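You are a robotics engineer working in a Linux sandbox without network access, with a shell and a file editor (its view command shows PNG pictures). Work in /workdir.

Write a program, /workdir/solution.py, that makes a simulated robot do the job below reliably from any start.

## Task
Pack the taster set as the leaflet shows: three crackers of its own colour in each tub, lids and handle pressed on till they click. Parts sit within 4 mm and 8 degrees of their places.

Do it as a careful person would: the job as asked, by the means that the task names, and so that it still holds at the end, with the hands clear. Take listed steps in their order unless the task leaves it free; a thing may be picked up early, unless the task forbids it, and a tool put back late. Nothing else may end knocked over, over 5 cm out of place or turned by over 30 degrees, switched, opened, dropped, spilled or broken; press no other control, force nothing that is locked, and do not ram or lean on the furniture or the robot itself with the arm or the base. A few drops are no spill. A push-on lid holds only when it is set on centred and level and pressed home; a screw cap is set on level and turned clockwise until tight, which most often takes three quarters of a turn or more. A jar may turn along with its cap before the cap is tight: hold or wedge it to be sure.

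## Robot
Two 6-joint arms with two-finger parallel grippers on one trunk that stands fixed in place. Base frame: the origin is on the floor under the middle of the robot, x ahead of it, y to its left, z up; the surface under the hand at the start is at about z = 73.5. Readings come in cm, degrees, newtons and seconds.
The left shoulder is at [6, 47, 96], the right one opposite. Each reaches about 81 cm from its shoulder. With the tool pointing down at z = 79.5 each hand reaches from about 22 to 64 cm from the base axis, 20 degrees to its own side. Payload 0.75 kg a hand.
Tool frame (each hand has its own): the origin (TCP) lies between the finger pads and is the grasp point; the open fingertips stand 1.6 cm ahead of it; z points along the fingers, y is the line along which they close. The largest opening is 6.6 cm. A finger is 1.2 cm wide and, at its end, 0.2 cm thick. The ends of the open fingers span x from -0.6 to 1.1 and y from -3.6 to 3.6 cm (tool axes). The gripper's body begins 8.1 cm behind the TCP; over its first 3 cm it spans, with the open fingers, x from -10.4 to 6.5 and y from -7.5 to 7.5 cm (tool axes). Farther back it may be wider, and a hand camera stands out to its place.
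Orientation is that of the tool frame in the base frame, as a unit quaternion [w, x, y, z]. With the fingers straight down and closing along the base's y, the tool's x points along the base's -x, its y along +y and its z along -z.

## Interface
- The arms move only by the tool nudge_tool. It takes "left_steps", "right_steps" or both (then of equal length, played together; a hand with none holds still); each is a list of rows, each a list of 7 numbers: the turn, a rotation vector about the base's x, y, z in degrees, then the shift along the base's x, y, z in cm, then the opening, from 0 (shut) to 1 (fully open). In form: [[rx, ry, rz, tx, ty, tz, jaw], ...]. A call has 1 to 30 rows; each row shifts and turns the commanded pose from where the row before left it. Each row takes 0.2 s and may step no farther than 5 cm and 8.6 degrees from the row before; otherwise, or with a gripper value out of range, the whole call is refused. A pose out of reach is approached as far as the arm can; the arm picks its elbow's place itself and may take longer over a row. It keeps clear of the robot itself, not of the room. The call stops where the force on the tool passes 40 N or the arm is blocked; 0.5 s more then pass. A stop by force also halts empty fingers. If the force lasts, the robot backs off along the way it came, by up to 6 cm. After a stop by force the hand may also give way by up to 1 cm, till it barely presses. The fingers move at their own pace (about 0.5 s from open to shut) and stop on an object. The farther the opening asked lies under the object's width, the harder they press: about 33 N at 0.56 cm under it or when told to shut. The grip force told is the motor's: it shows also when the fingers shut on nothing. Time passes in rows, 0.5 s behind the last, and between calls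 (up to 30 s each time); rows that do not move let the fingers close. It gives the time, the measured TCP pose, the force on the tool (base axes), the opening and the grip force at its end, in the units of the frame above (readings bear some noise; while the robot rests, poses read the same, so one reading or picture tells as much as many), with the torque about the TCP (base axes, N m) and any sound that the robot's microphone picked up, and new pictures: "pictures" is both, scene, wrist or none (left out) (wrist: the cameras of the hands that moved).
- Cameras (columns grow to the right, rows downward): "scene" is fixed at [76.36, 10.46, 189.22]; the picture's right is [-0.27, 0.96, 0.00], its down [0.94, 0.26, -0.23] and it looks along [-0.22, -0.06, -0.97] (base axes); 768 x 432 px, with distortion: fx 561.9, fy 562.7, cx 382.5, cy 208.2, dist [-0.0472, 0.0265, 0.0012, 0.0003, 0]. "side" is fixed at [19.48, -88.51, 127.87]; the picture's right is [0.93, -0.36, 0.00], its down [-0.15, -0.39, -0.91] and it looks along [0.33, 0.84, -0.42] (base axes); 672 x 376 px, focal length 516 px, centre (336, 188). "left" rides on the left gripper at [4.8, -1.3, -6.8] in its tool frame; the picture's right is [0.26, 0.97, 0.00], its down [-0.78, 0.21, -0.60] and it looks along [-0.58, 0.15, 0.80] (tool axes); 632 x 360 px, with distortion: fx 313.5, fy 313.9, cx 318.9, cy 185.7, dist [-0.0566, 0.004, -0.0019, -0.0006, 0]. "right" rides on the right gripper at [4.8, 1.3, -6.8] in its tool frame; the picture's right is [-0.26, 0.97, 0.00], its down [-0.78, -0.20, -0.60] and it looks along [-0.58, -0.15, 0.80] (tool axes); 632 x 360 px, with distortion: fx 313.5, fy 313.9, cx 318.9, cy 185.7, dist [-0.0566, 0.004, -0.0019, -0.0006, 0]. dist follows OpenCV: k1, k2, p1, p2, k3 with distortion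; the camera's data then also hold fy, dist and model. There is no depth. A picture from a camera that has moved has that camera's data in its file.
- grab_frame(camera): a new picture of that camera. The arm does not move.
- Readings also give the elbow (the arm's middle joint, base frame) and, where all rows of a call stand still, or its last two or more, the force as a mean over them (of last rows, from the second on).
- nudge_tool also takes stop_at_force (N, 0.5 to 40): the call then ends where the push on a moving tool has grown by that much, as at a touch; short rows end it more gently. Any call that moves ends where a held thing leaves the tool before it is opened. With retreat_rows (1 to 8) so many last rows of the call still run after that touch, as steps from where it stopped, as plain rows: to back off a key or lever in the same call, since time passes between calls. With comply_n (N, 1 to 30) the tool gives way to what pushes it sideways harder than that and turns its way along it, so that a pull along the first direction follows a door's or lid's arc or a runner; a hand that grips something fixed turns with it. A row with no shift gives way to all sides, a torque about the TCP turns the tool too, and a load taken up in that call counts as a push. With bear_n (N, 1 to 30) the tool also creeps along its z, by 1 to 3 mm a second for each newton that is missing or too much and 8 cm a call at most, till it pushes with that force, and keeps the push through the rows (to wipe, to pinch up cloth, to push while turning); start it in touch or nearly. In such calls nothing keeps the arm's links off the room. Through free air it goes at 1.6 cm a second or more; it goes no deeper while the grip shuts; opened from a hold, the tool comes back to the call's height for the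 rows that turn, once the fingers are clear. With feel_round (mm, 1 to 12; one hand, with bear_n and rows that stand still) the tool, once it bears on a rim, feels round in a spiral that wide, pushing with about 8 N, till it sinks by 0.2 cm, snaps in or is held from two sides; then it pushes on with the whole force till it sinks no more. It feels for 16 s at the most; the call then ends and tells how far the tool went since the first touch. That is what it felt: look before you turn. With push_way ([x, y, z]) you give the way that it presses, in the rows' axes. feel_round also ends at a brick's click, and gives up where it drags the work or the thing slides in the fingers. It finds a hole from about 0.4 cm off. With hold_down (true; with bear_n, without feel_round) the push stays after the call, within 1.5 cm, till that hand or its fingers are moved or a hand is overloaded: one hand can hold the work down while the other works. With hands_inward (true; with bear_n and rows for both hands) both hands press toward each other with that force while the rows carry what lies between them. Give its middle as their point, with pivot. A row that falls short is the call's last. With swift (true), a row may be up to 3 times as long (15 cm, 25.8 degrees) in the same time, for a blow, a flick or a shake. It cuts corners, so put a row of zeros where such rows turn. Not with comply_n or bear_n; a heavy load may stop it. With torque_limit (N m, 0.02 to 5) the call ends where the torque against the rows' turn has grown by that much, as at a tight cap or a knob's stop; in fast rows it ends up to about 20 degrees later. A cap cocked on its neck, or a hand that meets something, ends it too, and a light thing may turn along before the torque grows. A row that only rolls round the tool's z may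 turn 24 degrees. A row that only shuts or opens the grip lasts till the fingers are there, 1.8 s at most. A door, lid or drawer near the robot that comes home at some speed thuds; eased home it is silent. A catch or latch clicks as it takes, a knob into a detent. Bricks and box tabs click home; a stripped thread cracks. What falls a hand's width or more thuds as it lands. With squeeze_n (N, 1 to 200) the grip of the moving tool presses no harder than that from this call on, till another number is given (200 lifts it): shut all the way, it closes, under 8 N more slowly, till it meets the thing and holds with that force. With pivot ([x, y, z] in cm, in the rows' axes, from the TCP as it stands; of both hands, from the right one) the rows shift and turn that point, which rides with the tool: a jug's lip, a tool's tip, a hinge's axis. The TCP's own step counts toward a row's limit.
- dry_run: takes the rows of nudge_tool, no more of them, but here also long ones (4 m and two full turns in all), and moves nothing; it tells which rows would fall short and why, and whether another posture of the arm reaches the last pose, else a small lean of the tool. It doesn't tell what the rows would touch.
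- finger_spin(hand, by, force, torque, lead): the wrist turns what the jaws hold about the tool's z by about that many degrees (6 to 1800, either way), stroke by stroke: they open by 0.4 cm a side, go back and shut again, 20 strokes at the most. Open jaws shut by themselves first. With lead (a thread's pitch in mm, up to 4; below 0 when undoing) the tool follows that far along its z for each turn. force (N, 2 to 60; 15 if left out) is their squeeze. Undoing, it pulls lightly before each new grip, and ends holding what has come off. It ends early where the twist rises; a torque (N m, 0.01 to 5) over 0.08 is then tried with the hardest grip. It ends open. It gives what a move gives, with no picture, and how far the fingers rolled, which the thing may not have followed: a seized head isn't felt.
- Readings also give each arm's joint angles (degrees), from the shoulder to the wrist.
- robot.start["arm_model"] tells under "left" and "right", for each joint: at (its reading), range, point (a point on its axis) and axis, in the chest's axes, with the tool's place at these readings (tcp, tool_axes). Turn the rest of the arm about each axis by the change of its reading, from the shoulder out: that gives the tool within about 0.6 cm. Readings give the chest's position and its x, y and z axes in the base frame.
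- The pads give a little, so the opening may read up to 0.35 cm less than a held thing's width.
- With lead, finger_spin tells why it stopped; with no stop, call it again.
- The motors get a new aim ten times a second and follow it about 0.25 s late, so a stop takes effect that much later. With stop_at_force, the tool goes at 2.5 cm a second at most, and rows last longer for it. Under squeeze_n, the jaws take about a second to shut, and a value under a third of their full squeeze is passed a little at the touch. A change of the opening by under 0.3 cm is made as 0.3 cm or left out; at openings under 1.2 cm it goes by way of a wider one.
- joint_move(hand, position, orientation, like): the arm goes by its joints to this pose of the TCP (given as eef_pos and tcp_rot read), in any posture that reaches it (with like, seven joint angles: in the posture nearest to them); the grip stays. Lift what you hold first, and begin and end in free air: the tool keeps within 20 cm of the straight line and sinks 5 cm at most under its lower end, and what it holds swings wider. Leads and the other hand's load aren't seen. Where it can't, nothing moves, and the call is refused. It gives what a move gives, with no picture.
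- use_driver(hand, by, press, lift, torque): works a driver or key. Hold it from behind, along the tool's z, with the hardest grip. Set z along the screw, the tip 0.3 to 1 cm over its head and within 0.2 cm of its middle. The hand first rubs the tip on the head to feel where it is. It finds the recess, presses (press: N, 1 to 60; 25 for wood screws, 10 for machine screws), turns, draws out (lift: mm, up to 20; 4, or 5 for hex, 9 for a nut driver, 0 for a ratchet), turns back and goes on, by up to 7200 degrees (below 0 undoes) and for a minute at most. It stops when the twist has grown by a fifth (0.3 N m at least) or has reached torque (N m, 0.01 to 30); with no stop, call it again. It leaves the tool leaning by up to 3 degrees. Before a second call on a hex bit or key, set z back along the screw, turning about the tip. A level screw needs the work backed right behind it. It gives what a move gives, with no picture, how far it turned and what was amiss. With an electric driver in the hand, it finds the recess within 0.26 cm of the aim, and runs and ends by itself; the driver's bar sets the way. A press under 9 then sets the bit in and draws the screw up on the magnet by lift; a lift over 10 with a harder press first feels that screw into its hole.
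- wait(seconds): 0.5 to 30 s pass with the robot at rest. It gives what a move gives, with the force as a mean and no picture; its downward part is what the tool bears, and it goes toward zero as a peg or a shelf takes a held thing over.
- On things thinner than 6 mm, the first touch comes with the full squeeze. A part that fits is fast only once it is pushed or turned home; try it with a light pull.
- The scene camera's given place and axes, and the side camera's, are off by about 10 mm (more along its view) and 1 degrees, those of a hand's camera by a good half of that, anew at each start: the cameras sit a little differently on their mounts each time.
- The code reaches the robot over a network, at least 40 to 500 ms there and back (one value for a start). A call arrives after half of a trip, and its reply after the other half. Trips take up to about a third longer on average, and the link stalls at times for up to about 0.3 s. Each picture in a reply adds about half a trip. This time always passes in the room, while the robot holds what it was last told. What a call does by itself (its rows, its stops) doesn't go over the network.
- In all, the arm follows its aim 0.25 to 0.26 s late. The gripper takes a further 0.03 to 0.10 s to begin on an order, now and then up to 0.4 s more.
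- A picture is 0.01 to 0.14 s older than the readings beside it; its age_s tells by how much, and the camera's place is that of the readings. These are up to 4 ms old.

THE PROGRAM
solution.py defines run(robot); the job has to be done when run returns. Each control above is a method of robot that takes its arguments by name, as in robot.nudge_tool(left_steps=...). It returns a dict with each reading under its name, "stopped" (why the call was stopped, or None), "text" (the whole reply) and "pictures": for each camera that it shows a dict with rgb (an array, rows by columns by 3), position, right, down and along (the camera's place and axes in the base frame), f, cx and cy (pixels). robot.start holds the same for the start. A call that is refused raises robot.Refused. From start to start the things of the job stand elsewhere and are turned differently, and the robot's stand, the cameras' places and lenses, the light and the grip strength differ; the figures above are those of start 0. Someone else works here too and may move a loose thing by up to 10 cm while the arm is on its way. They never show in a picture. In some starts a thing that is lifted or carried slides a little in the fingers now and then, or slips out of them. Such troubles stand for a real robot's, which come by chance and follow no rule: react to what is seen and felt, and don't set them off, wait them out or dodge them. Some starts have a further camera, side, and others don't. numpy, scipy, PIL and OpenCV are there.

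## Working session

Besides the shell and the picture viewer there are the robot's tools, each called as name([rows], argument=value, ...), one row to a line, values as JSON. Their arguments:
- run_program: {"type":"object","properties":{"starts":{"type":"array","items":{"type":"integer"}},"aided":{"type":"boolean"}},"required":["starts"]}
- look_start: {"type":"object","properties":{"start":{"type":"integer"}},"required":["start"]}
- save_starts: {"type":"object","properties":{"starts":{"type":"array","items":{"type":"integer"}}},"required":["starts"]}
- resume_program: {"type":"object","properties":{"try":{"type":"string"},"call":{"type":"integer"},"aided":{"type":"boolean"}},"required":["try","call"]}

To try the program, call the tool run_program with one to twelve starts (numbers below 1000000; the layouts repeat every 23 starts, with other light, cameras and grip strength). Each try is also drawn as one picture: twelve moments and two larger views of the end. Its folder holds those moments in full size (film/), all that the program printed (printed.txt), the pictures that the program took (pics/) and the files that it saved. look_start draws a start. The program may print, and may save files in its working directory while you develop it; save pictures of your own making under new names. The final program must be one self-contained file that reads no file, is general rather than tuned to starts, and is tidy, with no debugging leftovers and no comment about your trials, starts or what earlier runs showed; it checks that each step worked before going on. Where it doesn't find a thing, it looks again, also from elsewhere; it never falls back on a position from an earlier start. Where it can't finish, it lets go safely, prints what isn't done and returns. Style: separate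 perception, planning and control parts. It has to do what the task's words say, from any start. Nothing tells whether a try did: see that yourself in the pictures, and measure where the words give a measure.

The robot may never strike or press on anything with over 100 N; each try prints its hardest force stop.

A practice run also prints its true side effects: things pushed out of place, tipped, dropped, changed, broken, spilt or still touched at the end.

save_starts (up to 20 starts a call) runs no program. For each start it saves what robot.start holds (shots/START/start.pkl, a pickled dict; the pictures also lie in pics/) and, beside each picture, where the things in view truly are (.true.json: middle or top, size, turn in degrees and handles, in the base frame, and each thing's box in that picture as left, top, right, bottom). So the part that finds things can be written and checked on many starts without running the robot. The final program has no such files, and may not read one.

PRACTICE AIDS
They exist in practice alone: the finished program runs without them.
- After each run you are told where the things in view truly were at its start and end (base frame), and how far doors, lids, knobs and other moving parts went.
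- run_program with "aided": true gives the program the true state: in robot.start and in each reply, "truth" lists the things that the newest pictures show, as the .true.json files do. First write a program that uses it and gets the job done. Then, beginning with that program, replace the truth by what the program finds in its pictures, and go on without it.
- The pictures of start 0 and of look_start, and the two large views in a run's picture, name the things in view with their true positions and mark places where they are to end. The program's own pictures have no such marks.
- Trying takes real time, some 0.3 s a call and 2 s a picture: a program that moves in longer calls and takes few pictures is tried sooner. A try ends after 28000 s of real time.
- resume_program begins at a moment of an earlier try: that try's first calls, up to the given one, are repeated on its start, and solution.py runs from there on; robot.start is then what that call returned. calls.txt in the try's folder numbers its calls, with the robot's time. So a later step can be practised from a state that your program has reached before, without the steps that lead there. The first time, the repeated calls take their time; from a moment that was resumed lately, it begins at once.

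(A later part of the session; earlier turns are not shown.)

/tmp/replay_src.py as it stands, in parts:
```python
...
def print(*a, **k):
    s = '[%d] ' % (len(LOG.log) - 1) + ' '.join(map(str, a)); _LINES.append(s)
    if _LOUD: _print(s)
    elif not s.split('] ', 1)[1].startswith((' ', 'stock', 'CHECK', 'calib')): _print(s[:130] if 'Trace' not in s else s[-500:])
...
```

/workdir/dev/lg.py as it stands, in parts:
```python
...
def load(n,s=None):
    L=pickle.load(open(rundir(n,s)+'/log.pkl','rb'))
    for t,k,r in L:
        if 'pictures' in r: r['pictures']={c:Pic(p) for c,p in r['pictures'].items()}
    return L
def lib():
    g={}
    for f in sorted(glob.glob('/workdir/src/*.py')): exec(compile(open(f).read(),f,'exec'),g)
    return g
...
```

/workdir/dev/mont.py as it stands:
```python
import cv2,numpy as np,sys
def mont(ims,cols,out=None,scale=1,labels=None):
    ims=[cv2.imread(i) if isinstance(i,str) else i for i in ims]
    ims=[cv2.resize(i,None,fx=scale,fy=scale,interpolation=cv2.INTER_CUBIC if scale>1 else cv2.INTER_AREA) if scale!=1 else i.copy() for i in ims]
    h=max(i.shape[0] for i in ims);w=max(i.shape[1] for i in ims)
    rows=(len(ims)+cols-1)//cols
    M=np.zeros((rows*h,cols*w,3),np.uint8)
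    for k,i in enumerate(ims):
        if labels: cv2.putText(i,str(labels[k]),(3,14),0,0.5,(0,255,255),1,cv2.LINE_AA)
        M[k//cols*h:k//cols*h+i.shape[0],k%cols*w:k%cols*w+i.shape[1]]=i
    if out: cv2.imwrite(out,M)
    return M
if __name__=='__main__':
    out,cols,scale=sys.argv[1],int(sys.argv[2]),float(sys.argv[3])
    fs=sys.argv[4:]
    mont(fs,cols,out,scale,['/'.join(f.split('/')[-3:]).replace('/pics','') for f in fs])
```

```bash
cd /workdir && cat src/20_perception.py | sed -n 470,860p
```

```text
            x = x + step
        self.places = list(x[24:].reshape(-1, 3))
        return misses(x)[24:].reshape(-1, 6)


# ---- Searching the table ----

WORK_AREA = (np.array([18.0, -62.0]), np.array([84.0, 62.0]))
FARTHEST = 77.0


def around(frame, distance):
    return frame[:2, 3] - distance, frame[:2, 3] + distance


class TableMap:
    """Views laid flat onto a level plane, as a grid of cells over an area and a border round it."""

    def __init__(self, views, z, area, border, cell):
        self.views, self.cell = views, cell
        x, y = np.meshgrid(*(np.arange(low - border, high + border, cell) for low, high in zip(*area)), indexing="ij")
        self.points = np.stack([x, y, np.full(x.shape, z)], -1)
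        self.inside = np.all((self.points[..., :2] > area[0]) & (self.points[..., :2] < area[1]), -1)
        self.pixels = [view.project(self.points) for view in views]
        self.weights = []
        for view, pixels in zip(views, self.pixels):
            distance = np.linalg.norm(self.points - view.eye, axis=-1)
            self.weights.append((view.clear(pixels) & (view.eye[2] - z > 0.2 * distance)) / distance ** 4)
        self.seen = (sum(self.weights) > 0).astype(np.float32)

    def share(self, colour):
        """How much of each cell shows a colour, with the nearer views counting more."""
        shown = sum(sample(view.coloured(colour), pixels) * weight
                    for view, pixels, weight in zip(self.views, self.pixels, self.weights))
        return (shown / (sum(self.weights) + 1e-20)).astype(np.float32)

    def banded(self, colour):
        """How much more of a colour each cell shows than the places above and below it."""
        total, weights = 0, 1e-20
        for view, pixels, weight in zip(self.views, self.pixels, self.weights):
            vivid = np.clip((view.purity(colour) - 0.2) / 0.3, 0, 1)
            nearby = np.maximum(*(sample(vivid, view.project(self.points + UP * rise)) for rise in (-1.3, 1.3)))
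            weight = weight * np.minimum(1 - unit(self.points - view.eye)[..., 2] ** 2, 0.4) ** 2
            total, weights = total + weight * np.maximum(sample(vivid, pixels) - nearby, 0), weights + weight
        return (total / weights).astype(np.float32)

    def stencil(self, radius, yaw=0.0):
        """How far each cell of a square lies from its middle, along and across a heading."""
        steps = np.arange(-np.ceil(radius / self.cell), np.ceil(radius / self.cell) + 1) * self.cell
        x, y = np.meshgrid(steps, steps, indexing="ij")
        return x * np.cos(yaw) + y * np.sin(yaw), y * np.cos(yaw) - x * np.sin(yaw)

    def mean(self, layer, stencil):
        """The mean of a layer under a stencil, for every cell; it fades where little was seen."""
        stencil = (stencil / stencil.sum()).astype(np.float32)
        total, seen = (cv2.filter2D(image, -1, stencil, borderType=cv2.BORDER_CONSTANT) for image in (layer, self.seen))
        return total / np.maximum(seen, 0.65)

    def best(self, score, yaw=0.0):
        cell = np.unravel_index(np.argmax(np.where(self.inside, score, -9)), score.shape)
        return float(score[cell]), standing(*self.points[cell][:2], yaw)


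def first(pair):
    return pair[0]


def any_of(results):
    """The first of some results that is not None."""
    return next((result for result in results if result is not None), None)


def search_carrier(views, area, last=None):
    """The score (up to 1) and pose of the best match for the carrier, headed much like `last` if given."""
    headings = np.arange(0, 360, 4) * DEG if last is None else heading(last) + np.arange(-48, 49, 4) * DEG
    flat = TableMap(views, TABLE + PLATE[2], area, 16, 0.4)
    pink = flat.share("pink")
    spot = np.hypot(*flat.stencil(1.6)) < 1.6
    discs = {colour: flat.mean(flat.share(colour) - 0.5 * pink, spot) for colour in COLOURS}
    matches = []
    for yaw in headings:
        along, across = flat.stencil(15.5, yaw)
        beyond = np.maximum(np.abs(along) - PLATE[0], np.abs(across) - PLATE[1])
        sockets = np.min([np.hypot(along - x, across) for x in SOCKET_X.values()], 0) < RING_INNER
        score = 0.75 * (flat.mean(pink, (beyond < 0) & ~sockets) - flat.mean(pink, (beyond > 0.4) & (beyond < 2)))
        for colour, x in SOCKET_X.items():
            cells = np.round(np.array([np.cos(yaw), np.sin(yaw)]) * x / flat.cell).astype(int)
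            score += np.roll(discs[colour], -cells, (0, 1)) / 12
        matches.append(flat.best(score, yaw))
    return max(matches, key=first)


def search_stand(views, area):
    """The score and pose of the best match for the handle's stand; its x points to the left."""
    flat = TableMap(views, TABLE + STAND[2], area, 16, 0.4)
    wood = flat.share("wood")
    matches = []
    for yaw in np.arange(0, 180, 4) * DEG:
        along, across = flat.stencil(15.5, yaw)
        beyond = np.maximum(np.abs(along) - STAND[0], np.abs(across) - STAND[1])
        matches.append(flat.best(flat.mean(wood, beyond < 0) - flat.mean(wood, (beyond > 0.4) & (beyond < 2)), yaw))
    return max(matches, key=first)


def search_fallen_handle(views, area, carrier):
    """The poses of the best matches for the handle lying on its side, the best first."""
    flat = TableMap(views, TABLE + 1, area, 16, 0.5)
    pink = flat.share("pink")
    pink *= (np.abs(apply(inverse(carrier), flat.points))[..., :2] - PLATE[:2]).max(-1) > 0.7
    matches = []
    for yaw in np.arange(0, 360, 5) * DEG:
        along, across = flat.stencil(16.5, yaw)
        off = np.abs(np.maximum(np.abs(along) - BOSS_X, -across - HANDLE_HEIGHT / 2)) + 9 * (across > HANDLE_HEIGHT / 2)
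        matches.append(flat.best(flat.mean(pink, off < 0.7) - flat.mean(pink, (off > 1.8) & (off < 3)), yaw))
    return [frame @ ON_ITS_SIDE for _, frame in sorted(matches, key=first, reverse=True)[:6]]


# A round part shows its colour at a height, between two radii, and none of it beyond a third.
Look = namedtuple("Look", "height inner outer blank least_score edges reaches")
LOOKS = {"tub": Look(5.55, 2.2, 2.75, 3.8, 0.05, tub_edges, (16, 10, 6, 3, 2)),
         "lid": Look(0.8, 0.0, 2.6, 3.8, 0.55, lid_edges, (16, 10, 6, 3, 2)),
         "cracker": Look(1.2, 0.0, 1.3, 2.2, 0.45, cracker_edges, (14, 10, 7, 5))}
HANDLE_REACHES = (16, 10, 6, 3, 2)


class Part:
    """A thing on the table; `frame` is where it was last seen."""

    def __init__(self, kind, colour):
        self.kind, self.colour, self.frame = kind, colour, None
        self.shape = np.array(SHAPES[kind])
        self.radius, self.height = self.shape[:, 1:].max(0)
        self.packed, self.failures = False, 0

    def __str__(self):
        return f"{self.colour} {self.kind}"

    @property
    def on_tub(self):
        return self.kind == "lid" and self.frame is not None and self.frame[2, 3] > TABLE + TUB_HEIGHT / 2

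    @property
    def fallen(self):
        return self.kind == "handle" and self.frame is not None and tilt(self.frame) > 50 * DEG

    def fit(self, views, guess, spread):
        if self.kind == "handle":
            return fit_edges(views, guess, handle_edges, spread, HANDLE_REACHES)
        look = LOOKS[self.kind]
        return fit_edges(views, guess, partial(look.edges, colour=self.colour), spread, look.reaches)

    def corners(self):
        """Points round the part's outside, in its own frame."""
        return np.vstack([circle(radius, z, 12, x)[0] for x, radius, top in self.shape for z in (0, top / 2, top)])


def search_parts(views, kind, colour, area):
    """Poses of what looks like a part of this kind and colour, the best match first."""
    look = LOOKS[kind]
    flat = TableMap(views, TABLE + look.height, area, 5, 0.25)
    layer = flat.banded(colour) if kind == "tub" else flat.share(colour)
    radius = np.hypot(*flat.stencil(look.blank + 0.7))
    score = flat.mean(layer, (radius >= look.inner) & (radius < look.outer))
    score -= 1.5 * flat.mean(layer, (radius > look.blank) & (radius < look.blank + 0.7))
    if look.inner:
        score -= flat.mean(layer, radius < 1.2)
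    score = cv2.GaussianBlur(score, (0, 0), 0.8)
    matches = []
    while len(matches) < 8 and flat.best(score)[0] > look.least_score:
        matches.append(flat.best(score)[1])
        score[np.linalg.norm(flat.points[..., :2] - matches[-1][:2, 3], axis=-1) < look.blank + 0.5] = -9
    return matches


def floor_under(view, frame):
    """The height of what a cracker lies on, told by the colour round it: table, carrier or tray."""
    ring = apply(standing(*frame[:2, 3]), circle(2.3, 0.4, 24)[0])
    floors = (("table", TABLE), ("pink", TABLE + PLATE[2]))
    return next((z for colour, z in floors if view.share(colour, ring) > 0.5), TRAY_FLOOR)


def confirm(views, part, guess):
    """The exact pose of a part that stands near the guess, if one of the nearest views shows it."""
    middle = apply(guess, circle(part.radius, part.height, 12)[0])
    showing = [view for view in views if view.clear(view.project(middle)).mean() > 0.4]
    for view in sorted(showing, key=lambda view: np.linalg.norm(view.eye - guess[:3, 3]))[:3]:
        spread = UPRIGHT
        if part.kind == "cracker":
            guess, spread = standing(*guess[:2, 3], z=floor_under(view, guess)), np.r_[1, 1, 0.06, 1e-5, 1e-5, 1e-5]
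        fit = part.fit([view], guess, spread)
        face = apply(fit.frame, disc(0.6 * part.radius, part.height))
        painted = part.kind == "tub" or view.share(part.colour, face) > 0.6
        if painted and fit.good(50 if part.kind == "tub" else 18, 0.55) and gap(fit.frame, guess) < 2.5:
            return fit.frame
    return None


def locate_carrier(view, guess, filled):
    """The carrier's fit in a view, if it lies within about a hand's width of the guess.

    Its rounded edges look soft from close by, so fewer of them need agree if it is just where it was.
    """
    edges = partial(carrier_edges, filled=filled)
    fit = fit_edges([view], guess, edges, np.r_[[0.5] * 3, [1.5 * DEG] * 3])
    if not fit.good(40, 0.8):
        match = search_carrier([view], around(guess, 13), guess if filled else None)[1]
        fit = max(fit, fit_edges([view], match, edges, FREE, (12, 8, 5, 3, 2, 2)), key=lambda fit: fit.share)
    return fit if fit.good(40, 0.42 if gap(fit.frame, guess) < 0.5 else 0.65) else None


# How far a held part is expected to shift (cm) and turn (degrees), how many of its edge points must
# agree with a fit, and with what share of them no other fit need be tried.
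IN_HAND = {"tub": (1.0, 8, 30, 0.75), "lid": (1.0, 3, 30, 0.75), "handle": (0.6, 2, 60, 0.65)}


def locate_held(views, part, tool, held):
    """A part's pose in the frame of the tool that holds it; it may have slid or turned since `held`."""
    if part.kind == "cracker":
        fit = part.fit(views, tool @ held, np.r_[0.5, 0.5, 0.08, [3 * DEG] * 3])
        return inverse(tool) @ fit.frame if fit.good(8, 0.6) else held
    shift, twist, points, sure = IN_HAND[part.kind]
    spread = np.r_[[shift] * 3, [twist * DEG] * 3]
    fit = part.fit(views, tool @ held, spread)
    if not fit.good(points, sure):
        pad = pose((PAD_X, 0, TIP_Z - 0.5))
        slips = [pad @ pose((x, 0, z), about_y(angle * DEG)) @ inverse(pad)
                 for x, z, angle in itertools.product((0, -0.7, 0.7), (0, 0.7), range(-42, 43, 7))]
        fit = best_fit(fit, [part.fit(views, tool @ slip @ held, spread) for slip in slips])
    return inverse(tool) @ fit.frame if fit.good(points, 0.5) else None


def locate_seated(view, tub, socket):
    """The pose of a tub that stands in its socket, where it has a little play."""
    fit = tub.fit([view], socket, np.r_[0.4, 0.4, 0.06, [0.7 * DEG] * 3])
    return fit.frame if (fit.good(40, 0.55) or fit.good(24, 0.85)) and gap(fit.frame, socket) < 0.9 else None


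def locate_on_tub(view, lid, tub):
    """The pose of a lid that lies on a tub standing at `tub`, be it perched on one side of the rim."""
    seat, face = tub @ LID_ON_TUB, disc(2.4, LID_HEIGHT)
    edges = partial(lid_edges, colour=lid.colour, on_tub=True)
    fit = fit_edges([view], seat, edges, np.r_[0.5, 0.5, 0.15, [2 * DEG] * 3], LOOKS["lid"].reaches)
    if not fit.good(30, 0.75) and view.share(lid.colour, apply(seat, face), 30) > 0.3:
        perches = [nudged(seat, np.r_[aside * way + 0.4 * UP, lean * DEG * axis])
                   for way, axis in zip(*circle(1, 0, 8)) for aside, lean in ((0.7, -10), (1.4, -20), (1.4, 20))]
        fit = best_fit(fit, [lid.fit([view], perch, np.r_[0.5, 0.5, 0.25, [5 * DEG] * 3]) for perch in perches])
    covered = view.share(lid.colour, apply(fit.frame, face), 17) > 0.6
    return fit.frame if covered and fit.good(30, 0.55) and gap(fit.frame, tub) < 2.5 else None


def locate_standing_handle(views, guess, sunk):
    """The pose of the handle, whose legs stand `sunk` deep in holes and may lean in them."""
    edges = partial(handle_edges, sunk=sunk)
    fit = fit_edges(views, guess, edges, UPRIGHT, HANDLE_REACHES)
    if not fit.good(60, 0.6):
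        leaning = [guess @ pose(axes=turn([lean * DEG, 0, 0])) for lean in range(-30, 31, 6)]
        fits = [fit_edges(views, frame, edges, np.r_[1, 1, 0.2, [3 * DEG] * 3], HANDLE_REACHES) for frame in leaning]
        fit = max(fits, key=lambda fit: fit.agreeing)
    return fit.frame if fit.good(60, 0.48) else None


def locate_fallen_handle(views, guesses, twist):
    """The pose of the handle that lies on its side, near one of some guesses and turned by about `twist` at most."""
    spread = np.r_[1.5, 1.5, 8 * twist, [twist] * 3]
    fit = max((fit_edges(views, guess, handle_edges, spread, HANDLE_REACHES) for guess in guesses),
              key=lambda fit: fit.merit)
    return fit.frame if fit.good(30, 0.55) else None


def locate_over_carrier(views, tools, bench, held):
    """The carrier's pose, and the handle's in the tool that held it while the views were taken.

    Each camera is first set right by the carrier, so that the two agree far better than either
    agrees with the arms.
    """
    edges = partial(carrier_edges, filled=COLOURS)
    fit = fit_edges(views, bench.carrier.frame, edges, np.r_[0.5, 0.5, 0.03, 1e-4, 1e-4, 0.02])
    if not fit.good(100, 0.65):
        return None, None
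    for view, tool in zip(views, tools):
        own = fit_edges([view], fit.frame, edges, np.r_[[0.08] * 3, [0.15 * DEG] * 3], (4, 3, 2))
        view.frame = inverse(tool) @ fit.frame @ inverse(own.frame) @ view.frame
    return fit.frame, locate_held(views, bench.handle, np.eye(4), held)


class Bench:
    """What is known of the things on the table."""

    def __init__(self):
        self.carrier, self.handle, self.stand = Part("carrier", "pink"), Part("handle", "pink"), Part("stand", "wood")
        self.tubs = {colour: Part("tub", colour) for colour in COLOURS}
        self.lids = {colour: Part("lid", colour) for colour in COLOURS}
        self.crackers = [Part("cracker", colour) for _ in range(3) for colour in COLOURS]
        self.clutter = None

    @property
    def parts(self):
        return [*self.tubs.values(), *self.crackers, *self.lids.values()]

    @property
    def things(self):
        return [thing for thing in (self.carrier, self.handle, self.stand, *self.parts) if thing.frame is not None]

    @property
    def loose(self):
        return [part for part in self.parts if part.frame is not None and not part.packed]

    @property
    def complete(self):
        """Whether the place of every thing is known."""
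        return self.stand.frame is not None and all(part.frame is not None for part in self.parts)

    @property
    def filled(self):
        return [colour for colour, tub in self.tubs.items() if tub.packed]

    def socket(self, colour):
        return self.carrier.frame @ pose((SOCKET_X[colour], 0, PLATE[2]))

    def moving_with(self, thing):
        """A thing and, if it is the carrier, all that is packed in it."""
        return [other for other in self.things if other is thing or other.packed and thing is self.carrier]

    def move(self, thing, frame):
        for other in self.moving_with(thing):
            if other is not thing:
                other.frame = frame @ inverse(thing.frame) @ other.frame
        thing.frame = frame

    def could_be(self, part, frame):
        """Whether a match is in reach, and not a piece of the carrier, the stand, the leaflet or another part."""
        if min(gap(frame, pose(shoulder)) for shoulder in SHOULDER.values()) > FARTHEST:
            return False
        x, y, _ = np.abs(apply(inverse(self.carrier.frame), frame[:3, 3]))
        if part.kind == "cracker":
            taken = min(np.hypot(x - at, y) for at in SOCKET_X.values()) < RING_OUTER + 0.6
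        else:
            taken = x < PLATE[0] and y < PLATE[1]
        if self.stand.frame is not None:
            along, ahead, _ = apply(inverse(self.stand.frame), frame[:3, 3])
            taken |= abs(along) < STAND[0] and ahead < STAND[1]
        return not taken and all(other is part or gap(other.frame, frame) > other.radius + 1 for other in self.loose)

    def pick_out(self, views, part, matches):
        """The pose of the first match that turns out to be the part."""
        return any_of(confirm(views, part, match) for match in matches if self.could_be(part, match))

    def find_again(self, view, part):
        """The pose of a loose part in a close view, at or round its last place."""
        if part.on_tub:
            return locate_on_tub(view, part, self.tubs[part.colour].frame)
        matches = search_parts([view], part.kind, part.colour, around(part.frame, 12))
        return self.pick_out([view], part, sorted(matches, key=partial(gap, part.frame)) + [part.frame])

    def check_sockets(self, views):
        """Notes which tubs stand in their sockets.  Gives the poses of the lids that lie loose on them."""
        laid = {}
        for colour in COLOURS:
            tub, lid, socket = self.tubs[colour], self.lids[colour], self.socket(colour)
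            if tub.packed and not lid.packed:
                laid[lid] = any_of(locate_on_tub(view, lid, socket) for view in views)
            if laid.get(lid) is None and not lid.packed:
                tub.frame = any_of(locate_seated(view, tub, socket) for view in views)
                tub.packed = tub.frame is not None
        return {lid: frame for lid, frame in laid.items() if frame is not None}

    def take_stock(self, views, known):
        """Enters the loose things, from `known` poses or the views, and maps what else covers the table."""
        score, stand = search_stand(views, WORK_AREA)
        if score > 0.5:
            self.stand.frame = stand
            if self.handle.frame is None:
                self.handle.frame = raised(stand, HANDLE_IN_STAND)
        for part in self.parts:
            if not part.packed:
                part.frame = known.get(part)
        missing = [part for part in self.parts if part.frame is None]
        matches = {key: search_parts(views, *key, WORK_AREA) for key in {(part.kind, part.colour) for part in missing}}
        for part in sorted(missing, key=lambda part: -part.radius):
            part.frame = self.pick_out(views, part, matches[part.kind, part.colour])
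        for view in views:
            view.hide_robot(17)
        flat = TableMap(views, TABLE + 0.3, WORK_AREA, 0, 1.5)
        cells = flat.points[(flat.share("table") < 0.35) & (flat.seen > 0)]
        keep = (np.abs(apply(inverse(self.carrier.frame), cells))[:, :2] - PLATE[:2]).max(1) > 3
        for part in self.parts:
            if part.frame is not None and part.kind != "cracker":
                keep &= np.linalg.norm(cells[:, :2] - part.frame[:2, 3], axis=1) > part.radius + part.height + 1
        self.clutter = cells[keep]
```

```bash
cd /workdir && for s in 832027 833040; do echo "=== $s"; awk '/DROP/{f=1} f' runs/049_start$s/dbg.txt | cut -c1-230 | grep -v '^ *[0-9]* *carrier' | head -70; done
```

```text
=== 832027
[343] DROP ('leg', 0.45) [56.29 -6.43 78.03]
[344] Packing the pink handle: injected drop.
[362]   carrier [0.05 0.42 0.   0.13 0.59 0.36] (155 0.97) Terr [0.05 0.12 0.  ] tilt 0
[362] stock  stand (array([66. ,  4.4]), 88)
[362]   IN []
[362] CHECKPOINT pink handle
[362]   plan left cost 0.5 lean 40 az 5>2
[365]   handle False None (38 0.12)
[380]   fallen (array([57.04, -6.59, 74.67]), 73, 84, 1, array([-0.33, -0.26,  0.12, -0.89, -5.57,  2.88])) (1438 0.90) (721 0.44) (1440 0.91) []
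[382]   fallen (array([57.27, -6.63, 74.61]), 73, 86, 1, array([ 0.21, -0.09,  0.07,  0.71,  1.1 ,  0.51])) (394 1.00) []
[382]   plan_raising True
[382]   plan right cost 7.1 lean -12 az -50>-36
[382]   plan_raising True
[382]   plan right cost 7.1 lean -12 az -50>-36
[383]   fallen (array([57.1 , -6.54, 74.68]), 73, 85, 1, array([-0.18,  0.09,  0.04, -0.36, -0.15,  0.03])) (84 1.00) []
[385]   fallen (array([56.92, -6.48, 74.75]), 73, 85, 1, array([-0.17,  0.07,  0.04, -0.51, -0.07, -0.07])) (68 1.00) []
[390]   grip 0.86 33.1 at [-0.07 -0.08  0.06 -0.15  0.37 -0.11]
[394]   held [-0.09 -0.03  0.01 -0.45  0.27 -0.28] (201 0.93) T?
[399]   grip 1.47 33.0 at [-0.18 -0.05  0.09 -0.22  0.39  0.09]
[399]   let go pink handle [48.21 15.87 77.58] F [-2.9, -5.5, 2.9] w 0.86
[403] DROP ('bar', 0.2) [43.71 12.46 77.6 ]
[404] !! None thud
[404] Packing the pink handle: injected drop.
[422]   carrier [ 0.07  0.38 -0.02  0.03  0.57 -0.01] (134 0.83) Terr [ 0.07  0.08 -0.02] tilt 0
[422] stock  stand (array([65.6,  4.4]), 84)
[422]   IN []
[422] CHECKPOINT pink handle
[422]   plan left cost 0.5 lean 40 az 11>-6
[425]   handle False None (46 0.14)
[440]   fallen (array([46.27, 12.91, 74.82]), 96, 89, 4, array([-0.04, -0.21,  0.78,  3.97, -0.3 ,  0.91])) (991 0.88) (334 0.26) (992 0.88) []
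[443]   fallen (array([46.39, 12.93, 74.74]), 96, 90, 3, array([ 0.12,  0.05, -0.02, -0.63,  0.48, -0.24])) (385 1.00) []
[443]   plan_raising True
[443]   plan left cost 3.3 lean -30 az 36>-20
[443]   plan_raising True
[443]   plan left cost 3.3 lean -30 az 36>-20
[444]   fallen (array([46.27, 12.87, 74.81]), 96, 90, 4, array([-0.12, -0.07,  0.04,  0.38, -0.21,  0.09])) (82 1.00) []
[446]   fallen (array([46.21, 12.86, 74.87]), 96, 89, 4, array([-0.05, -0.01,  0.04,  0.45, -0.15,  0.09])) (68 1.00) []
[449]   grip 0.86 33.3 at [ 0.04  0.1  -0.01 -0.01 -0.01 -0.06]
[453]   held [ 0.06 -0.35  0.07  0.69  0.32 -0.2 ] (107 0.71) T?
[457]   grip 1.47 32.8 at [-0.07 -0.08  0.06 -0.15  0.37 -0.11]
[457]   let go pink handle [47.75 -8.11 77.15] F [-7.3, 5.5, 3.8] w 0.86
[465]   carrier [-0.04  0.   -0.05 -0.09  0.65 -0.09] (143 0.87) Terr [ 0.03  0.09 -0.05] tilt 0
[465]   held [-0.21 -0.04  0.24  0.34 -0.41  0.09] (350 0.72) T?
[470]   arrive 5 [ 0.04 -0.04 -0.01  0.04 -0.04 -0.03] [-0.05  0.07  0.  ]
[475]      press [-0.01  0.08  0.21] [-0.2, 1.1, 4.0] 
[475]      press [-0.03  0.12  0.12] [2.7, 5.6, 10.7] 
[475]      press [-0.1  -0.02  0.11] [1.5, 4.1, 15.4] 
[475]      press [-0.09 -0.05  0.03] [1.3, 3.2, 19.6] snap
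[475]      press [-0.01 -0.12  0.05] [-0.8, -2.4, -0.8] 
[475]   let go pink handle [30.92  5.87 74.15] F [-0.8, -2.4, -0.8] w 1.47
[477]   IN []
[481]   on tub green lid [ 0.33  0.04 -0.22 -0.09 -1.38  0.  ] (100 0.93) Terr [ 0.3   0.16 -0.2 ] tilt 0
[481]   on tub orange lid [ 0.23  0.04  0.03 -0.13 -0.77 -0.  ] (82 0.77) Terr [0.06 0.22 0.05] tilt 0
[481]   on tub red lid None (12 0.14) Terr [4.16 1.5  5.04] tilt 64
[481]   on tub red lid None (7 0.09) Terr [4.16 1.5  5.04] tilt 64
[481] Checking the set: the red lid is not to be seen.
[485]   on tub green lid [ 0.33  0.04 -0.23 -0.13 -1.45  0.  ] (100 0.94) Terr [ 0.3   0.15 -0.21] tilt 0
[485]   on tub orange lid [ 0.16  0.05  0.07  0.02 -0.78 -0.  ] (84 0.78) Terr [-0.01  0.23  0.09] tilt 0
[485]   on tub red lid None (12 0.14) Terr [4.16 1.5  5.04] tilt 64
[485]   on tub red lid None (8 0.10) Terr [4.16 1.5  5.04] tilt 64
[485] Checking the set: the red lid is not to be seen.
[487] All parts went in, but the last look does not confirm it.
[487] real s 1242 cpu 56
=== 833040
[327] DROP ('leg', 0.32) [58.12 -5.93 77.56]
[328] Packing the pink handle: injected drop.
[346]   carrier [ 0.13  0.38 -0.07 -0.05  0.36 -1.38] (94 0.85) Terr [-0.07 -0.22 -0.07] tilt 0
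[346] stock  stand (array([66.,  2.]), 84)
[346]   IN []
[346] CHECKPOINT pink handle
[346]   plan left cost 1.0 lean 40 az 2>2
[349]   handle False None (39 0.12)
[364]   fallen (array([60.57, -5.22, 75.26]), 73, 83, -3, array([-1.65, -0.02,  0.51, -4.91, -6.36, -1.55])) (949 0.69) (948 0.69) (368 0.28) []
[366]   fallen (array([60.86, -5.15, 75.28]), 73, 82, -3, array([ 0.28,  0.05, -0.02,  0.17, -0.55,  0.26])) (385 0.98) []
[366]   plan_raising False
[366]   plan_relaying True
[366]   plan right cost 1.0 lean 12 az -49>-15
[367]   fallen (array([60.67, -5.08, 75.33]), 73, 82, -3, array([-0.19,  0.07,  0.03, -0.3 , -0.05,  0.  ])) (87 0.99) []
[369]   fallen (array([60.48, -5.  , 75.39]), 73, 82, -3, array([-0.19,  0.07,  0.05, -0.55, -0.03, -0.05])) (69 1.00) []
[373]   grip 0.88 33.2 at [-0.05 -0.11  0.04 -0.14  0.18 -0.16]
[377]   let go pink handle [ 36.17 -25.83  73.89] F [-1.1, -0.2, 7.3] w 0.88
[380]   fallen (array([ 42.42, -25.97,  73.94]), 90, 88, 0, array([ 0.14, -0.03, -0.27,  0.41, -1.63, -0.39])) (295 1.00) []
[380]   plan_raising True
[380]   plan right cost 3.0 lean -30 az -15>-22
[380]   plan_raising True
[380]   plan right cost 3.0 lean -30 az -15>-22
[381]   fallen (array([ 42.32, -25.94,  74.02]), 90, 88, -1, array([-0.1 , -0.  ,  0.05, -0.38, -0.29,  0.3 ])) (83 1.00) []
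[383]   fallen (array([ 42.27, -25.88,  74.06]), 90, 88, -1, array([-0.05,  0.06,  0.03, -0.3 , -0.08, -0.04])) (68 1.00) []
[386]   grip 0.85 33.0 at [-0.06 -0.05  0.04  0.14 -0.17 -0.05]
[388] DROP ('leg', 0.59) [45.62 -8.95 77.74]
[389] Packing the pink handle: injected drop.
[407]   carrier [-0.02  0.4  -0.05  0.01  0.51  0.88] (97 0.88) Terr [-0.22 -0.2  -0.05] tilt 0
[407] stock  stand (array([66. ,  1.6]), 88)
[407]   IN []
[407] CHECKPOINT pink handle
[407]   plan left cost 0.8 lean 40 az -3>-9
[410]   handle False None (36 0.11)
[425]   fallen (array([49.84, -5.14, 74.15]), 121, 93, 0, array([ 0.65,  0.07,  0.46, -1.35,  2.35,  1.43])) (920 0.68) (918 0.68) (469 0.35) []
[427]   fallen (array([49.79, -5.24, 74.08]), 122, 88, 0, array([-0.03, -0.15, -0.52,  2.34, -3.61,  0.47])) (372 1.00) []
[427]   plan_raising True
[427]   plan left cost 6.8 lean -18 az 82>49
[427]   plan_raising True
[427]   plan left cost 6.8 lean -18 az 82>49
[430]   fallen (array([49.89, -5.2 , 74.14]), 122, 88, 0, array([ 0.09,  0.05,  0.04,  0.32, -0.06, -0.1 ])) (82 1.00) []
[432]   fallen (array([49.75, -5.29, 74.2 ]), 122, 88, 1, array([-0.14, -0.08,  0.04,  0.46,  0.06, -0.08])) (66 1.00) []
[435]   grip 0.85 33.2 at [-0.13  0.18  0.1   0.29  0.4  -0.11]
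[439]   held [ 0.42 -0.01 -0.26  1.2   0.8   0.68] (201 0.94) T?
[443]   grip 1.5 32.5 at [-0.06 -0.05  0.04  0.14 -0.17 -0.05]
[443]   let go pink handle [ 47.56 -16.07  76.98] F [-4.1, 9.0, 3.8] w 0.85
[452]   carrier [-0.21 -0.06  0.55 -1.52  0.94  0.8 ] (84 0.86) Terr [-0.33 -0.16  0.55] tilt 0
[452]   held [ 0.1  -0.12  0.01  1.    0.53  0.02] (304 0.69) T?
[462]      press [-0.05  0.08  0.17] [0.6, 0.1, 8.1] 
[462]      press [-0.06  0.12  0.13] [-1.4, -1.9, 10.9] 
[462]      press [-0.11 -0.03  0.11] [-2.2, -3.7, 14.2] 
[462]      press [-0.11 -0.06  0.09] [1.8, 3.3, 21.6] 
[462]      press [-0.16 -0.13 -0.  ] [-2.1, -3.2, 21.9] snap
[462]      press [-0.1  -0.15  0.02] [-2.2, -2.9, -2.6] 
[462]   let go pink handle [28.67  2.58 74.18] F [-2.2, -2.9, -2.6] w 1.5
[464]   IN []
[468]   on tub green lid None (14 0.15) Terr [ 4.11 -0.9   4.14] tilt 55
[468]   on tub green lid None (10 0.14) Terr [ 4.11 -0.9   4.14] tilt 55
[468] Checking the set: the green lid is not to be seen.
[472]   on tub green lid None (15 0.16) Terr [ 4.11 -0.9   4.14] tilt 55
[472]   on tub green lid None (9 0.13) Terr [ 4.11 -0.9   4.14] tilt 55
[472] Checking the set: the green lid is not to be seen.
[474] All parts went in, but the last look does not confirm it.
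[474] real s 1101 cpu 62
```

```bash
cd /workdir && cat > dev/z1.py <<'E'
import sys; sys.path.insert(0,'/workdir/dev')
from lg import *
L=load(*sys.argv[1].split('_')); a=int(sys.argv[2]); key=sys.argv[3]; old={}
for i,(n,k,r) in enumerate(L):
    if i<a: continue
    for t in r.get('truth') or []:
        if key in t['name'] and 'cracker' not in t['name']:
            v=(tuple(np.round(t['centre'],0)),t['tilt'])
            if old.get(t['name'])!=v: print(i,t['name'],t['centre'],t['tilt'],t['yaw'])
            old[t['name']]=v
E
python dev/z1.py 49_832027 330 red; python dev/z1.py 49_833040 320 green
```

```text
330 red taster tub [31.0, -1.3, 77.8] 0 -119.0
330 red taster lid [31.0, -1.3, 81.2] 0 -126.0
401 red taster tub [29.4, -1.9, 78.2] 54 -98.0
401 red taster lid [26.9, -2.9, 80.2] 54 -104.0
402 red taster tub [29.5, -1.8, 78.1] 64 -92.0
402 red taster lid [26.6, -2.7, 79.6] 64 -97.0
474 red taster tub [29.4, -1.8, 78.1] 64 -92.0
474 red taster lid [26.5, -2.7, 79.6] 64 -97.0
475 red taster tub [29.6, -1.8, 78.1] 64 -92.0
475 red taster lid [26.7, -2.7, 79.6] 64 -96.0
320 green taster tub [29.1, -4.3, 77.8] 0 -150.0
320 green taster lid [29.1, -4.3, 81.2] 0 -122.0
445 green taster tub [27.4, -4.2, 78.3] 38 -154.0
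445 green taster lid [25.4, -4.1, 81.0] 38 -126.0
446 green taster tub [27.4, -4.0, 78.1] 55 -141.0
446 green taster lid [24.7, -3.5, 80.1] 55 -118.0
```

```bash
cd /workdir && cat > dev/z2.py <<'E'
import sys; sys.path.insert(0,'/workdir/dev')
from lg import *
G=lib(); L=load(*sys.argv[1].split('_')); side=sys.argv[2]
for i in range(int(sys.argv[3]),int(sys.argv[4])+1):
    n,k,r=L[i]; T=G['forward'](side,G['read_joints'](r,side)); az,le=G['azimuth_and_lean'](T)
    print(i,n,[ (a,len(b)) for a,b in k.items() if 'steps' in a],T[:3,3],'az %.0f lean %.0f'%(np.degrees(az),np.degrees(le)),'wrist',G['wrist_place'](side,T)+G['SHOULDER'][side],r[side+'_force'],r.get('stopped'),r.get('heard'),list(r.get('pictures',{})))
E
python dev/z2.py 49_832027 right 390 403; python dev/z2.py 49_833040 left 436 446;python dev/z2.py 49_833040 right 440 447; sed -n 1,140p src/10_geometry.py | grep -n -i -A12 'def wrist_place\|^SHOULDER\|^FLANGE\|^HAND'
```

```text
390 nudge_tool [('right_steps', 2)] [ 51.16 -17.21  75.22] az -15 lean -12 wrist [ 55.16 -17.9   94.76] [-10.2, -6.3, 4.9] None None []
391 nudge_tool [('right_steps', 9)] [ 51.26 -17.11  79.6 ] az -15 lean -12 wrist [ 55.34 -17.78  99.13] [3.8, 2.1, -6.9] None None []
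392 nudge_tool [('right_steps', 18)] [49.99  4.81 81.44] az 15 lean 74 wrist [31.46 -0.04 87.04] [-7.2, -12.2, 6.8] None None []
393 nudge_tool [('right_steps', 5)] [49.91  4.63 81.42] az 15 lean 74 wrist [31.36 -0.2  86.99] [-6.3, -12.4, 6.1] None None []
394 nudge_tool [('left_steps', 11)] [49.9   4.68 81.45] az 15 lean 74 wrist [31.36 -0.15 87.05] [-5.5, -10.0, 5.6] None None ['left']
395 nudge_tool [('left_steps', 8)] [49.91  4.71 81.48] az 15 lean 74 wrist [31.36 -0.16 87.02] [-4.0, -8.0, 4.5] None None []
396 nudge_tool [('left_steps', 5)] [49.91  4.72 81.48] az 15 lean 74 wrist [31.36 -0.15 87.02] [-3.5, -7.4, 4.1] None None []
397 nudge_tool [('left_steps', 5)] [49.91  4.73 81.47] az 15 lean 74 wrist [31.36 -0.14 87.01] [-3.8, -6.0, 4.3] None None []
398 nudge_tool [('left_steps', 1)] [49.92  4.72 81.46] az 15 lean 74 wrist [31.37 -0.11 87.01] [-3.1, -6.3, 4.2] None None []
399 nudge_tool [('left_steps', 2)] [49.92  4.72 81.44] az 15 lean 74 wrist [31.37 -0.11 86.99] [-2.9, -5.5, 2.9] None None []
400 nudge_tool [('right_steps', 1)] [49.91  4.69 81.38] az 15 lean 74 wrist [31.36 -0.14 86.93] [-4.7, -6.5, 2.2] None None []
401 nudge_tool [('right_steps', 3)] [44.61  3.51 82.2 ] az 15 lean 74 wrist [26.05 -1.47 87.61] [4.1, 8.7, -4.4] None None []
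402 nudge_tool [('right_steps', 21)] [ 28.3  -36.34 103.37] az 28 lean -1 wrist [ 28.28 -35.93 123.33] [1.5, 1.5, -5.3] None None []
403 nudge_tool [('left_steps', 2)] [ 28.27 -36.35 103.42] az 28 lean -1 wrist [ 28.25 -35.94 123.38] [0.8, 1.5, -5.4] None None []
436 nudge_tool [('left_steps', 9)] [41.68  3.96 79.19] az 31 lean -20 wrist [47.47  7.49 97.96] [0.9, -0.7, -8.4] None None []
437 nudge_tool [('left_steps', 21)] [47.63 -3.23 80.86] az 0 lean 68 wrist [29.07 -3.44 88.21] [2.0, -3.3, 3.6] None None []
438 nudge_tool [('left_steps', 5)] [47.59 -3.19 80.6 ] az 0 lean 68 wrist [29.05 -3.47 88.  ] [-7.7, 15.5, 7.3] None None []
439 nudge_tool [('right_steps', 10)] [47.59 -3.22 80.61] az 0 lean 68 wrist [29.05 -3.53 88.01] [-5.6, 13.4, 5.0] None None ['right']
440 nudge_tool [('right_steps', 9)] [47.58 -3.23 80.58] az 0 lean 68 wrist [29.02 -3.5  87.92] [-4.5, 11.6, 4.8] None None []
441 nudge_tool [('right_steps', 5)] [47.58 -3.24 80.58] az 0 lean 68 wrist [29.02 -3.51 87.92] [-4.3, 9.9, 4.1] None None []
442 nudge_tool [('right_steps', 1)] [47.58 -3.25 80.57] az 0 lean 68 wrist [29.02 -3.52 87.91] [-3.7, 8.8, 4.3] None None []
443 nudge_tool [('right_steps', 2)] [47.58 -3.25 80.56] az 0 lean 68 wrist [29.02 -3.52 87.9 ] [-4.1, 9.0, 3.8] None None []
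444 nudge_tool [('left_steps', 1)] [47.58 -3.26 80.56] az 0 lean 68 wrist [29.02 -3.52 87.91] [-0.3, 0.4, 0.0] None None []
445 nudge_tool [('left_steps', 3)] [42.13 -3.58 81.55] az 0 lean 69 wrist [23.5  -3.69 88.71] [5.0, -14.4, -4.3] None None []
446 nudge_tool [('left_steps', 21)] [ 27.78  35.54 102.94] az -28 lean 0 wrist [ 28.03  36.05 122.89] [0.5, -0.9, -4.4] None None []
440 nudge_tool [('right_steps', 9)] [ 48.21 -15.84  94.49] az 87 lean 26 wrist [ 47.93 -24.58 112.43] [-11.3, -5.9, -0.8] None None []
441 nudge_tool [('right_steps', 5)] [ 48.12 -15.78  89.49] az 87 lean 26 wrist [ 47.81 -24.62 107.38] [1.5, 0.6, 4.2] None None []
442 nudge_tool [('right_steps', 1)] [ 48.1  -15.79  89.44] az 87 lean 26 wrist [ 47.82 -24.61 107.34] [-3.7, -1.4, 1.9] None None []
443 nudge_tool [('right_steps', 2)] [ 48.12 -15.8   89.45] az 87 lean 26 wrist [ 47.84 -24.62 107.35] [-2.7, -0.8, 2.0] None None []
444 nudge_tool [('left_steps', 1)] [ 48.11 -15.81  89.4 ] az 88 lean 26 wrist [ 47.86 -24.66 107.29] [-3.5, -1.3, 1.2] None None []
445 nudge_tool [('left_steps', 3)] [ 48.08 -15.81  89.37] az 88 lean 26 wrist [ 47.83 -24.66 107.26] [-2.6, -1.1, 1.5] None None []
446 nudge_tool [('left_steps', 21)] [ 48.05 -15.86  89.28] az 87 lean 26 wrist [ 47.81 -24.68 107.18] [-2.9, -1.4, 2.0] None None []
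447 nudge_tool [('right_steps', 15)] [28.6   3.28 89.97] az 89 lean 26 wrist [ 28.39  -5.59 107.85] [0.9, 1.9, 3.7] None None []
117:SHOULDER = {"left": np.array([6.0, 47.0, 96.0]), "right": np.array([6.0, -47.0, 96.0])}
118-UPPER_ARM = np.array([5.955, 0.0, 30.0])
119-FOREARM = 30.0
120-WRIST_TO_TCP = 19.96
121-TOOL_DOWN = np.diag([-1.0, 1.0, -1.0])
122-
123-
124-def links(side, q):
125-    """Joint axes, a point on each, and the tool's pose, for six joint angles."""
126-    upper = about_z(q[0]) @ about_y(q[1])
127-    fore = upper @ about_y(q[2])
128-    rolled = fore @ about_z(q[3])
129-    hand = rolled @ about_y(q[4]) @ about_z(q[5])
```

```bash
cd /workdir && cat src/10_geometry.py
```

```text
"""Packs the taster set: tubs into the carrier, crackers into the tubs, then lids and handle.

Lengths are in cm and angles in radians unless a name says otherwise.  Poses are 4 x 4 matrices.
The file has five parts: geometry, perception, planning, control and the job itself.
"""
import itertools
from collections import namedtuple
from functools import partial

import cv2
import numpy as np
from scipy.spatial.transform import Rotation

# ======================================================================================
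# Geometry: poses, the arms' kinematics and the sizes of the parts
# ======================================================================================

DEG = np.pi / 180
TABLE = 73.5
UP = np.array([0.0, 0.0, 1.0])
SIDES = ("left", "right")
OTHER = {"left": "right", "right": "left"}
OUTWARD = {"left": 1, "right": -1}


def unit(v):
    v = np.asarray(v, float)
    return v / (np.linalg.norm(v, axis=-1, keepdims=True) + 1e-12)


def wrap(angle):
    return (angle + np.pi) % (2 * np.pi) - np.pi


def turn(vector):
    """Rotation matrix of a rotation vector."""
    return cv2.Rodrigues(np.asarray(vector, float))[0]


def turn_vector(matrix):
    return Rotation.from_matrix(matrix[:3, :3]).as_rotvec()


def about_y(angle):
    c, s = np.cos(angle), np.sin(angle)
    return np.array([[c, 0, s], [0, 1, 0], [-s, 0, c]])


def about_z(angle):
    c, s = np.cos(angle), np.sin(angle)
    return np.array([[c, -s, 0], [s, c, 0], [0, 0, 1]])


def pose(place=(0, 0, 0), axes=None):
    out = np.eye(4)
    out[:3, 3] = place
    if axes is not None:
        out[:3, :3] = axes
    return out


def inverse(frame):
    return pose(-frame[:3, :3].T @ frame[:3, 3], frame[:3, :3].T)


def apply(frame, points):
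    return np.asarray(points, float) @ frame[:3, :3].T + frame[:3, 3]


def shifted(frame, shift):
    return pose(frame[:3, 3] + shift, frame[:3, :3])


def raised(frame, height):
    return shifted(frame, UP * height)


def nudged(frame, step):
    """The frame shifted by step[:3] and turned about its origin by step[3:], in outer axes."""
    return pose(frame[:3, 3] + step[:3], turn(step[3:]) @ frame[:3, :3])


def difference(frame, other):
    """The step that takes `other` to `frame`."""
    return np.r_[frame[:3, 3] - other[:3, 3], turn_vector(frame[:3, :3] @ other[:3, :3].T)]


def strides(start, goal, length, angle):
    """Evenly spaced poses on the straight way to the goal, no farther apart than a length and an angle."""
    step = difference(goal, start)
    count = int(max(1, np.ceil(np.linalg.norm(step[:3]) / length), np.ceil(np.linalg.norm(step[3:]) / angle)))
    return [nudged(start, step * (k + 1) / count) for k in range(count)]


def heading(frame):
    return np.arctan2(frame[1, 0], frame[0, 0])


def tilt(frame):
    return np.arccos(np.clip(frame[2, 2], -1, 1))


def standing(x, y, yaw=0.0, z=TABLE):
    return pose((x, y, z), about_z(yaw))


def righted(frame):
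    """The frame turned about its origin, the shortest way, till it stands upright."""
    return nudged(frame, np.r_[0, 0, 0, unit(np.cross(frame[:3, 2], UP)) * tilt(frame)])


def gap(a, b):
    """Distance between two frames as seen from above."""
    return np.linalg.norm(a[:2, 3] - b[:2, 3])


SHOULDER = {"left": np.array([6.0, 47.0, 96.0]), "right": np.array([6.0, -47.0, 96.0])}
UPPER_ARM = np.array([5.955, 0.0, 30.0])
FOREARM = 30.0
WRIST_TO_TCP = 19.96
TOOL_DOWN = np.diag([-1.0, 1.0, -1.0])


def links(side, q):
    """Joint axes, a point on each, and the tool's pose, for six joint angles."""
    upper = about_z(q[0]) @ about_y(q[1])
    fore = upper @ about_y(q[2])
    rolled = fore @ about_z(q[3])
    hand = rolled @ about_y(q[4]) @ about_z(q[5])
    elbow = SHOULDER[side] + upper @ UPPER_ARM
    wrist = elbow + fore[:, 2] * FOREARM
    axes = np.array([UP, upper[:, 1], upper[:, 1], fore[:, 2], rolled[:, 1], hand[:, 2]])
    points = np.array([SHOULDER[side], SHOULDER[side], elbow, wrist, wrist, wrist])
    return axes, points, pose(wrist + hand[:, 2] * WRIST_TO_TCP, hand)


def forward(side, q):
    return links(side, q)[2]


def wrist_place(side, tool):
    """The middle of the wrist, from the shoulder."""
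    return tool[:3, 3] - tool[:3, 2] * WRIST_TO_TCP - SHOULDER[side]


def wrist_reach(side, tool):
    return np.linalg.norm(wrist_place(side, tool))


def joints_for(side, tool):
    """Joint angles (elbow up) for a tool pose; a pose too far away gives the stretched arm."""
    wrist = wrist_place(side, tool)
    upper, crook = np.linalg.norm(UPPER_ARM), np.arctan2(UPPER_ARM[0], UPPER_ARM[2])
    bend = np.arccos(np.clip((wrist @ wrist - upper ** 2 - FOREARM ** 2) / (2 * upper * FOREARM), -1, 1))
    waist = np.arctan2(wrist[1], wrist[0])
    shoulder = (np.arctan2(np.hypot(*wrist[:2]), wrist[2]) - crook
                - np.arctan2(FOREARM * np.sin(bend), upper + FOREARM * np.cos(bend)))
    m = (about_z(waist) @ about_y(shoulder + bend + crook)).T @ tool[:3, :3]
    return np.array([waist, shoulder, bend + crook, np.arctan2(m[1, 2], m[0, 2]),
                     np.arccos(np.clip(m[2, 2], -1, 1)), np.arctan2(m[2, 1], -m[2, 0])])


def gravity_torques(side, q):
    """What the arm's own weight asks of each joint, in N m."""
    axes, points, tool = links(side, q)
    shoulder, elbow, wrist = points[1:4]
    masses = ((0.79, 0.3 * shoulder + 0.7 * elbow, 2), (0.32, 0.65 * elbow + 0.35 * wrist, 3),
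              (0.41, 0.15 * elbow + 0.85 * wrist, 4), (0.11, wrist + tool[:3, 2] * 4.7, 5),
              (0.75, wrist + tool[:3, :3] @ [-1.5, 0, 10], 6))
    torques = np.zeros(6)
    for mass, centre, count in masses:
        lever = centre - points[:count]
        torques[:count] += 0.0981 * mass * (lever[:, 0] * axes[:count, 1] - lever[:, 1] * axes[:count, 0])
    return torques


JOINT_STIFFNESS = np.array([300.0, 300.0, 280.0, 45.0, 55.0, 45.0])
JOINT_SAG = np.array([0, 0.125, 0.125, 0.45, 0.3, 0]) * DEG
JOINT_FRICTION = np.array([0.05, 0.19, 0.16, 0.16, 0.21, 0.13]) * DEG
FRICTION_GROWTH = 0.064 * DEG


def command_for(side, q, ways):
    """The pose to command so that joints going these ways (-1 to 1) get to `q` despite weight and friction."""
    torques = gravity_torques(side, q)
    return forward(side, q - JOINT_SAG * torques + ways * (JOINT_FRICTION + FRICTION_GROWTH * np.abs(torques)))


def give(side, tool, point, force):
    """The step by which the soft joints let the tool yield to a force at a point."""
    axes, points, _ = links(side, joints_for(side, tool))
    angles = np.cross(axes, point - points) @ force / 100 / JOINT_STIFFNESS
    return angles @ np.c_[np.cross(axes, tool[:3, 3] - points), axes]


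class ArmModel:
    """Links an arm's readings to where its hand and camera really are."""

    def __init__(self, side):
        self.side = side
        self.offsets = np.zeros(6)
        self.flex = np.zeros(6)
        self.mount = np.eye(4)

    def true_pose(self, q):
        return forward(self.side, q + self.offsets + self.flex * gravity_torques(self.side, q))

    def readings_for(self, tool):
        q = joints_for(self.side, tool) - self.offsets
        return q - self.flex * gravity_torques(self.side, q)


def read_joints(reply, side):
    """Joint angles from the tool's read pose, which is finer than the joint readings."""
    w, x, y, z = reply[side + "_tcp_rot"]
    return joints_for(side, pose(reply[side + "_eef_pos"], Rotation.from_quat([x, y, z, w]).as_matrix()))


COLOURS = ("green", "orange", "red")

# The carrier's frame lies on the table under its middle; x runs from the green socket to the red.
PLATE = (13.2, 4.16, 0.7)
SOCKET_X = {"green": -7.23, "orange": 0.0, "red": 7.23}
RING_OUTER, RING_INNER, RING_TOP = 2.896, 2.414, 2.4
DISC_RADIUS = 2.0
BOSS_X, BOSS_OUTER, BOSS_INNER, BOSS_TOP = 11.85, 1.034, 0.52, 2.44

# Tubs, lids and crackers have their frames in the middle of their undersides.
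TUB_HEIGHT, TUB_RADIUS = 7.17, 2.57
TUB_RIM = (2.513, 7.19)
TUB_BAND = ((2.478, 4.97), (2.53, 6.12))
LID_HEIGHT, LID_RADIUS, LID_GROOVE, LID_OVERLAP = 1.15, 2.85, 2.32, 0.75
CRACKER_HEIGHT, CRACKER_RADIUS = 1.65, 1.5
CRACKER_PROFILE = ((0.62, 0.05), (1.06, 0.25), (1.47, 0.75), (1.47, 0.85), (1.06, 1.35), (0.62, 1.55))
TRAY_FLOOR = TABLE + 0.4
LID_ON_TUB = pose(UP * (TUB_HEIGHT - LID_OVERLAP))
CRACKER_IN_MOUTH = pose(UP * (TUB_HEIGHT - 0.45))

# The handle's frame lies midway between the ends of its legs, with x along the bar.
HANDLE_HEIGHT, HANDLE_RADIUS, HANDLE_BEND = 11.3, 0.47, 2.25
HANDLE_GRIP, GRIP_CORNER = (4.2, 0.75, 0.64), 0.2
PEGS = np.array([[-BOSS_X, 0, 0], [BOSS_X, 0, 0]])
ON_ITS_SIDE = pose((0, HANDLE_HEIGHT / 2, HANDLE_RADIUS), turn((90 * DEG, 0, 0)))
STAND = (13.47, 2.42, 0.8)
HANDLE_IN_STAND = 0.84

# Each thing's rough shape, as upright posts along its x axis: x, radius and height.
SHAPES = {"tub": [(0, TUB_RADIUS, TUB_HEIGHT)],
          "lid": [(0, LID_RADIUS, LID_HEIGHT)],
          "cracker": [(0, CRACKER_RADIUS, CRACKER_HEIGHT)],
          "carrier": [(x, 4.5, PLATE[2]) for x in np.linspace(-10, 10, 9)]
          + [(x, RING_OUTER, RING_TOP) for x in SOCKET_X.values()] + [(x, BOSS_OUTER, BOSS_TOP) for x in PEGS[:, 0]],
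          "handle": [(x, 0.8, HANDLE_HEIGHT + HANDLE_GRIP[2]) for x in np.linspace(-BOSS_X, BOSS_X, 21)],
          "stand": [(x, 2.6, STAND[2]) for x in np.linspace(-12, 12, 11)] + [(x, 1.1, 1.9) for x in PEGS[:, 0]]}

# A finger in tool axes: its end, and how its edges run per cm toward the wrist.
TIP_Z, TIP_FRONT, TIP_BACK, TIP_THICKNESS = 1.7, 0.87, -0.11, 0.228
PAD_X = (TIP_FRONT + TIP_BACK) / 2
OUTER_EDGE = np.array([0.204, 0.427, -1.0])
INNER_EDGE = np.array([-0.362, 0.1, -1.0])
FULL_OPENING = 6.6
```

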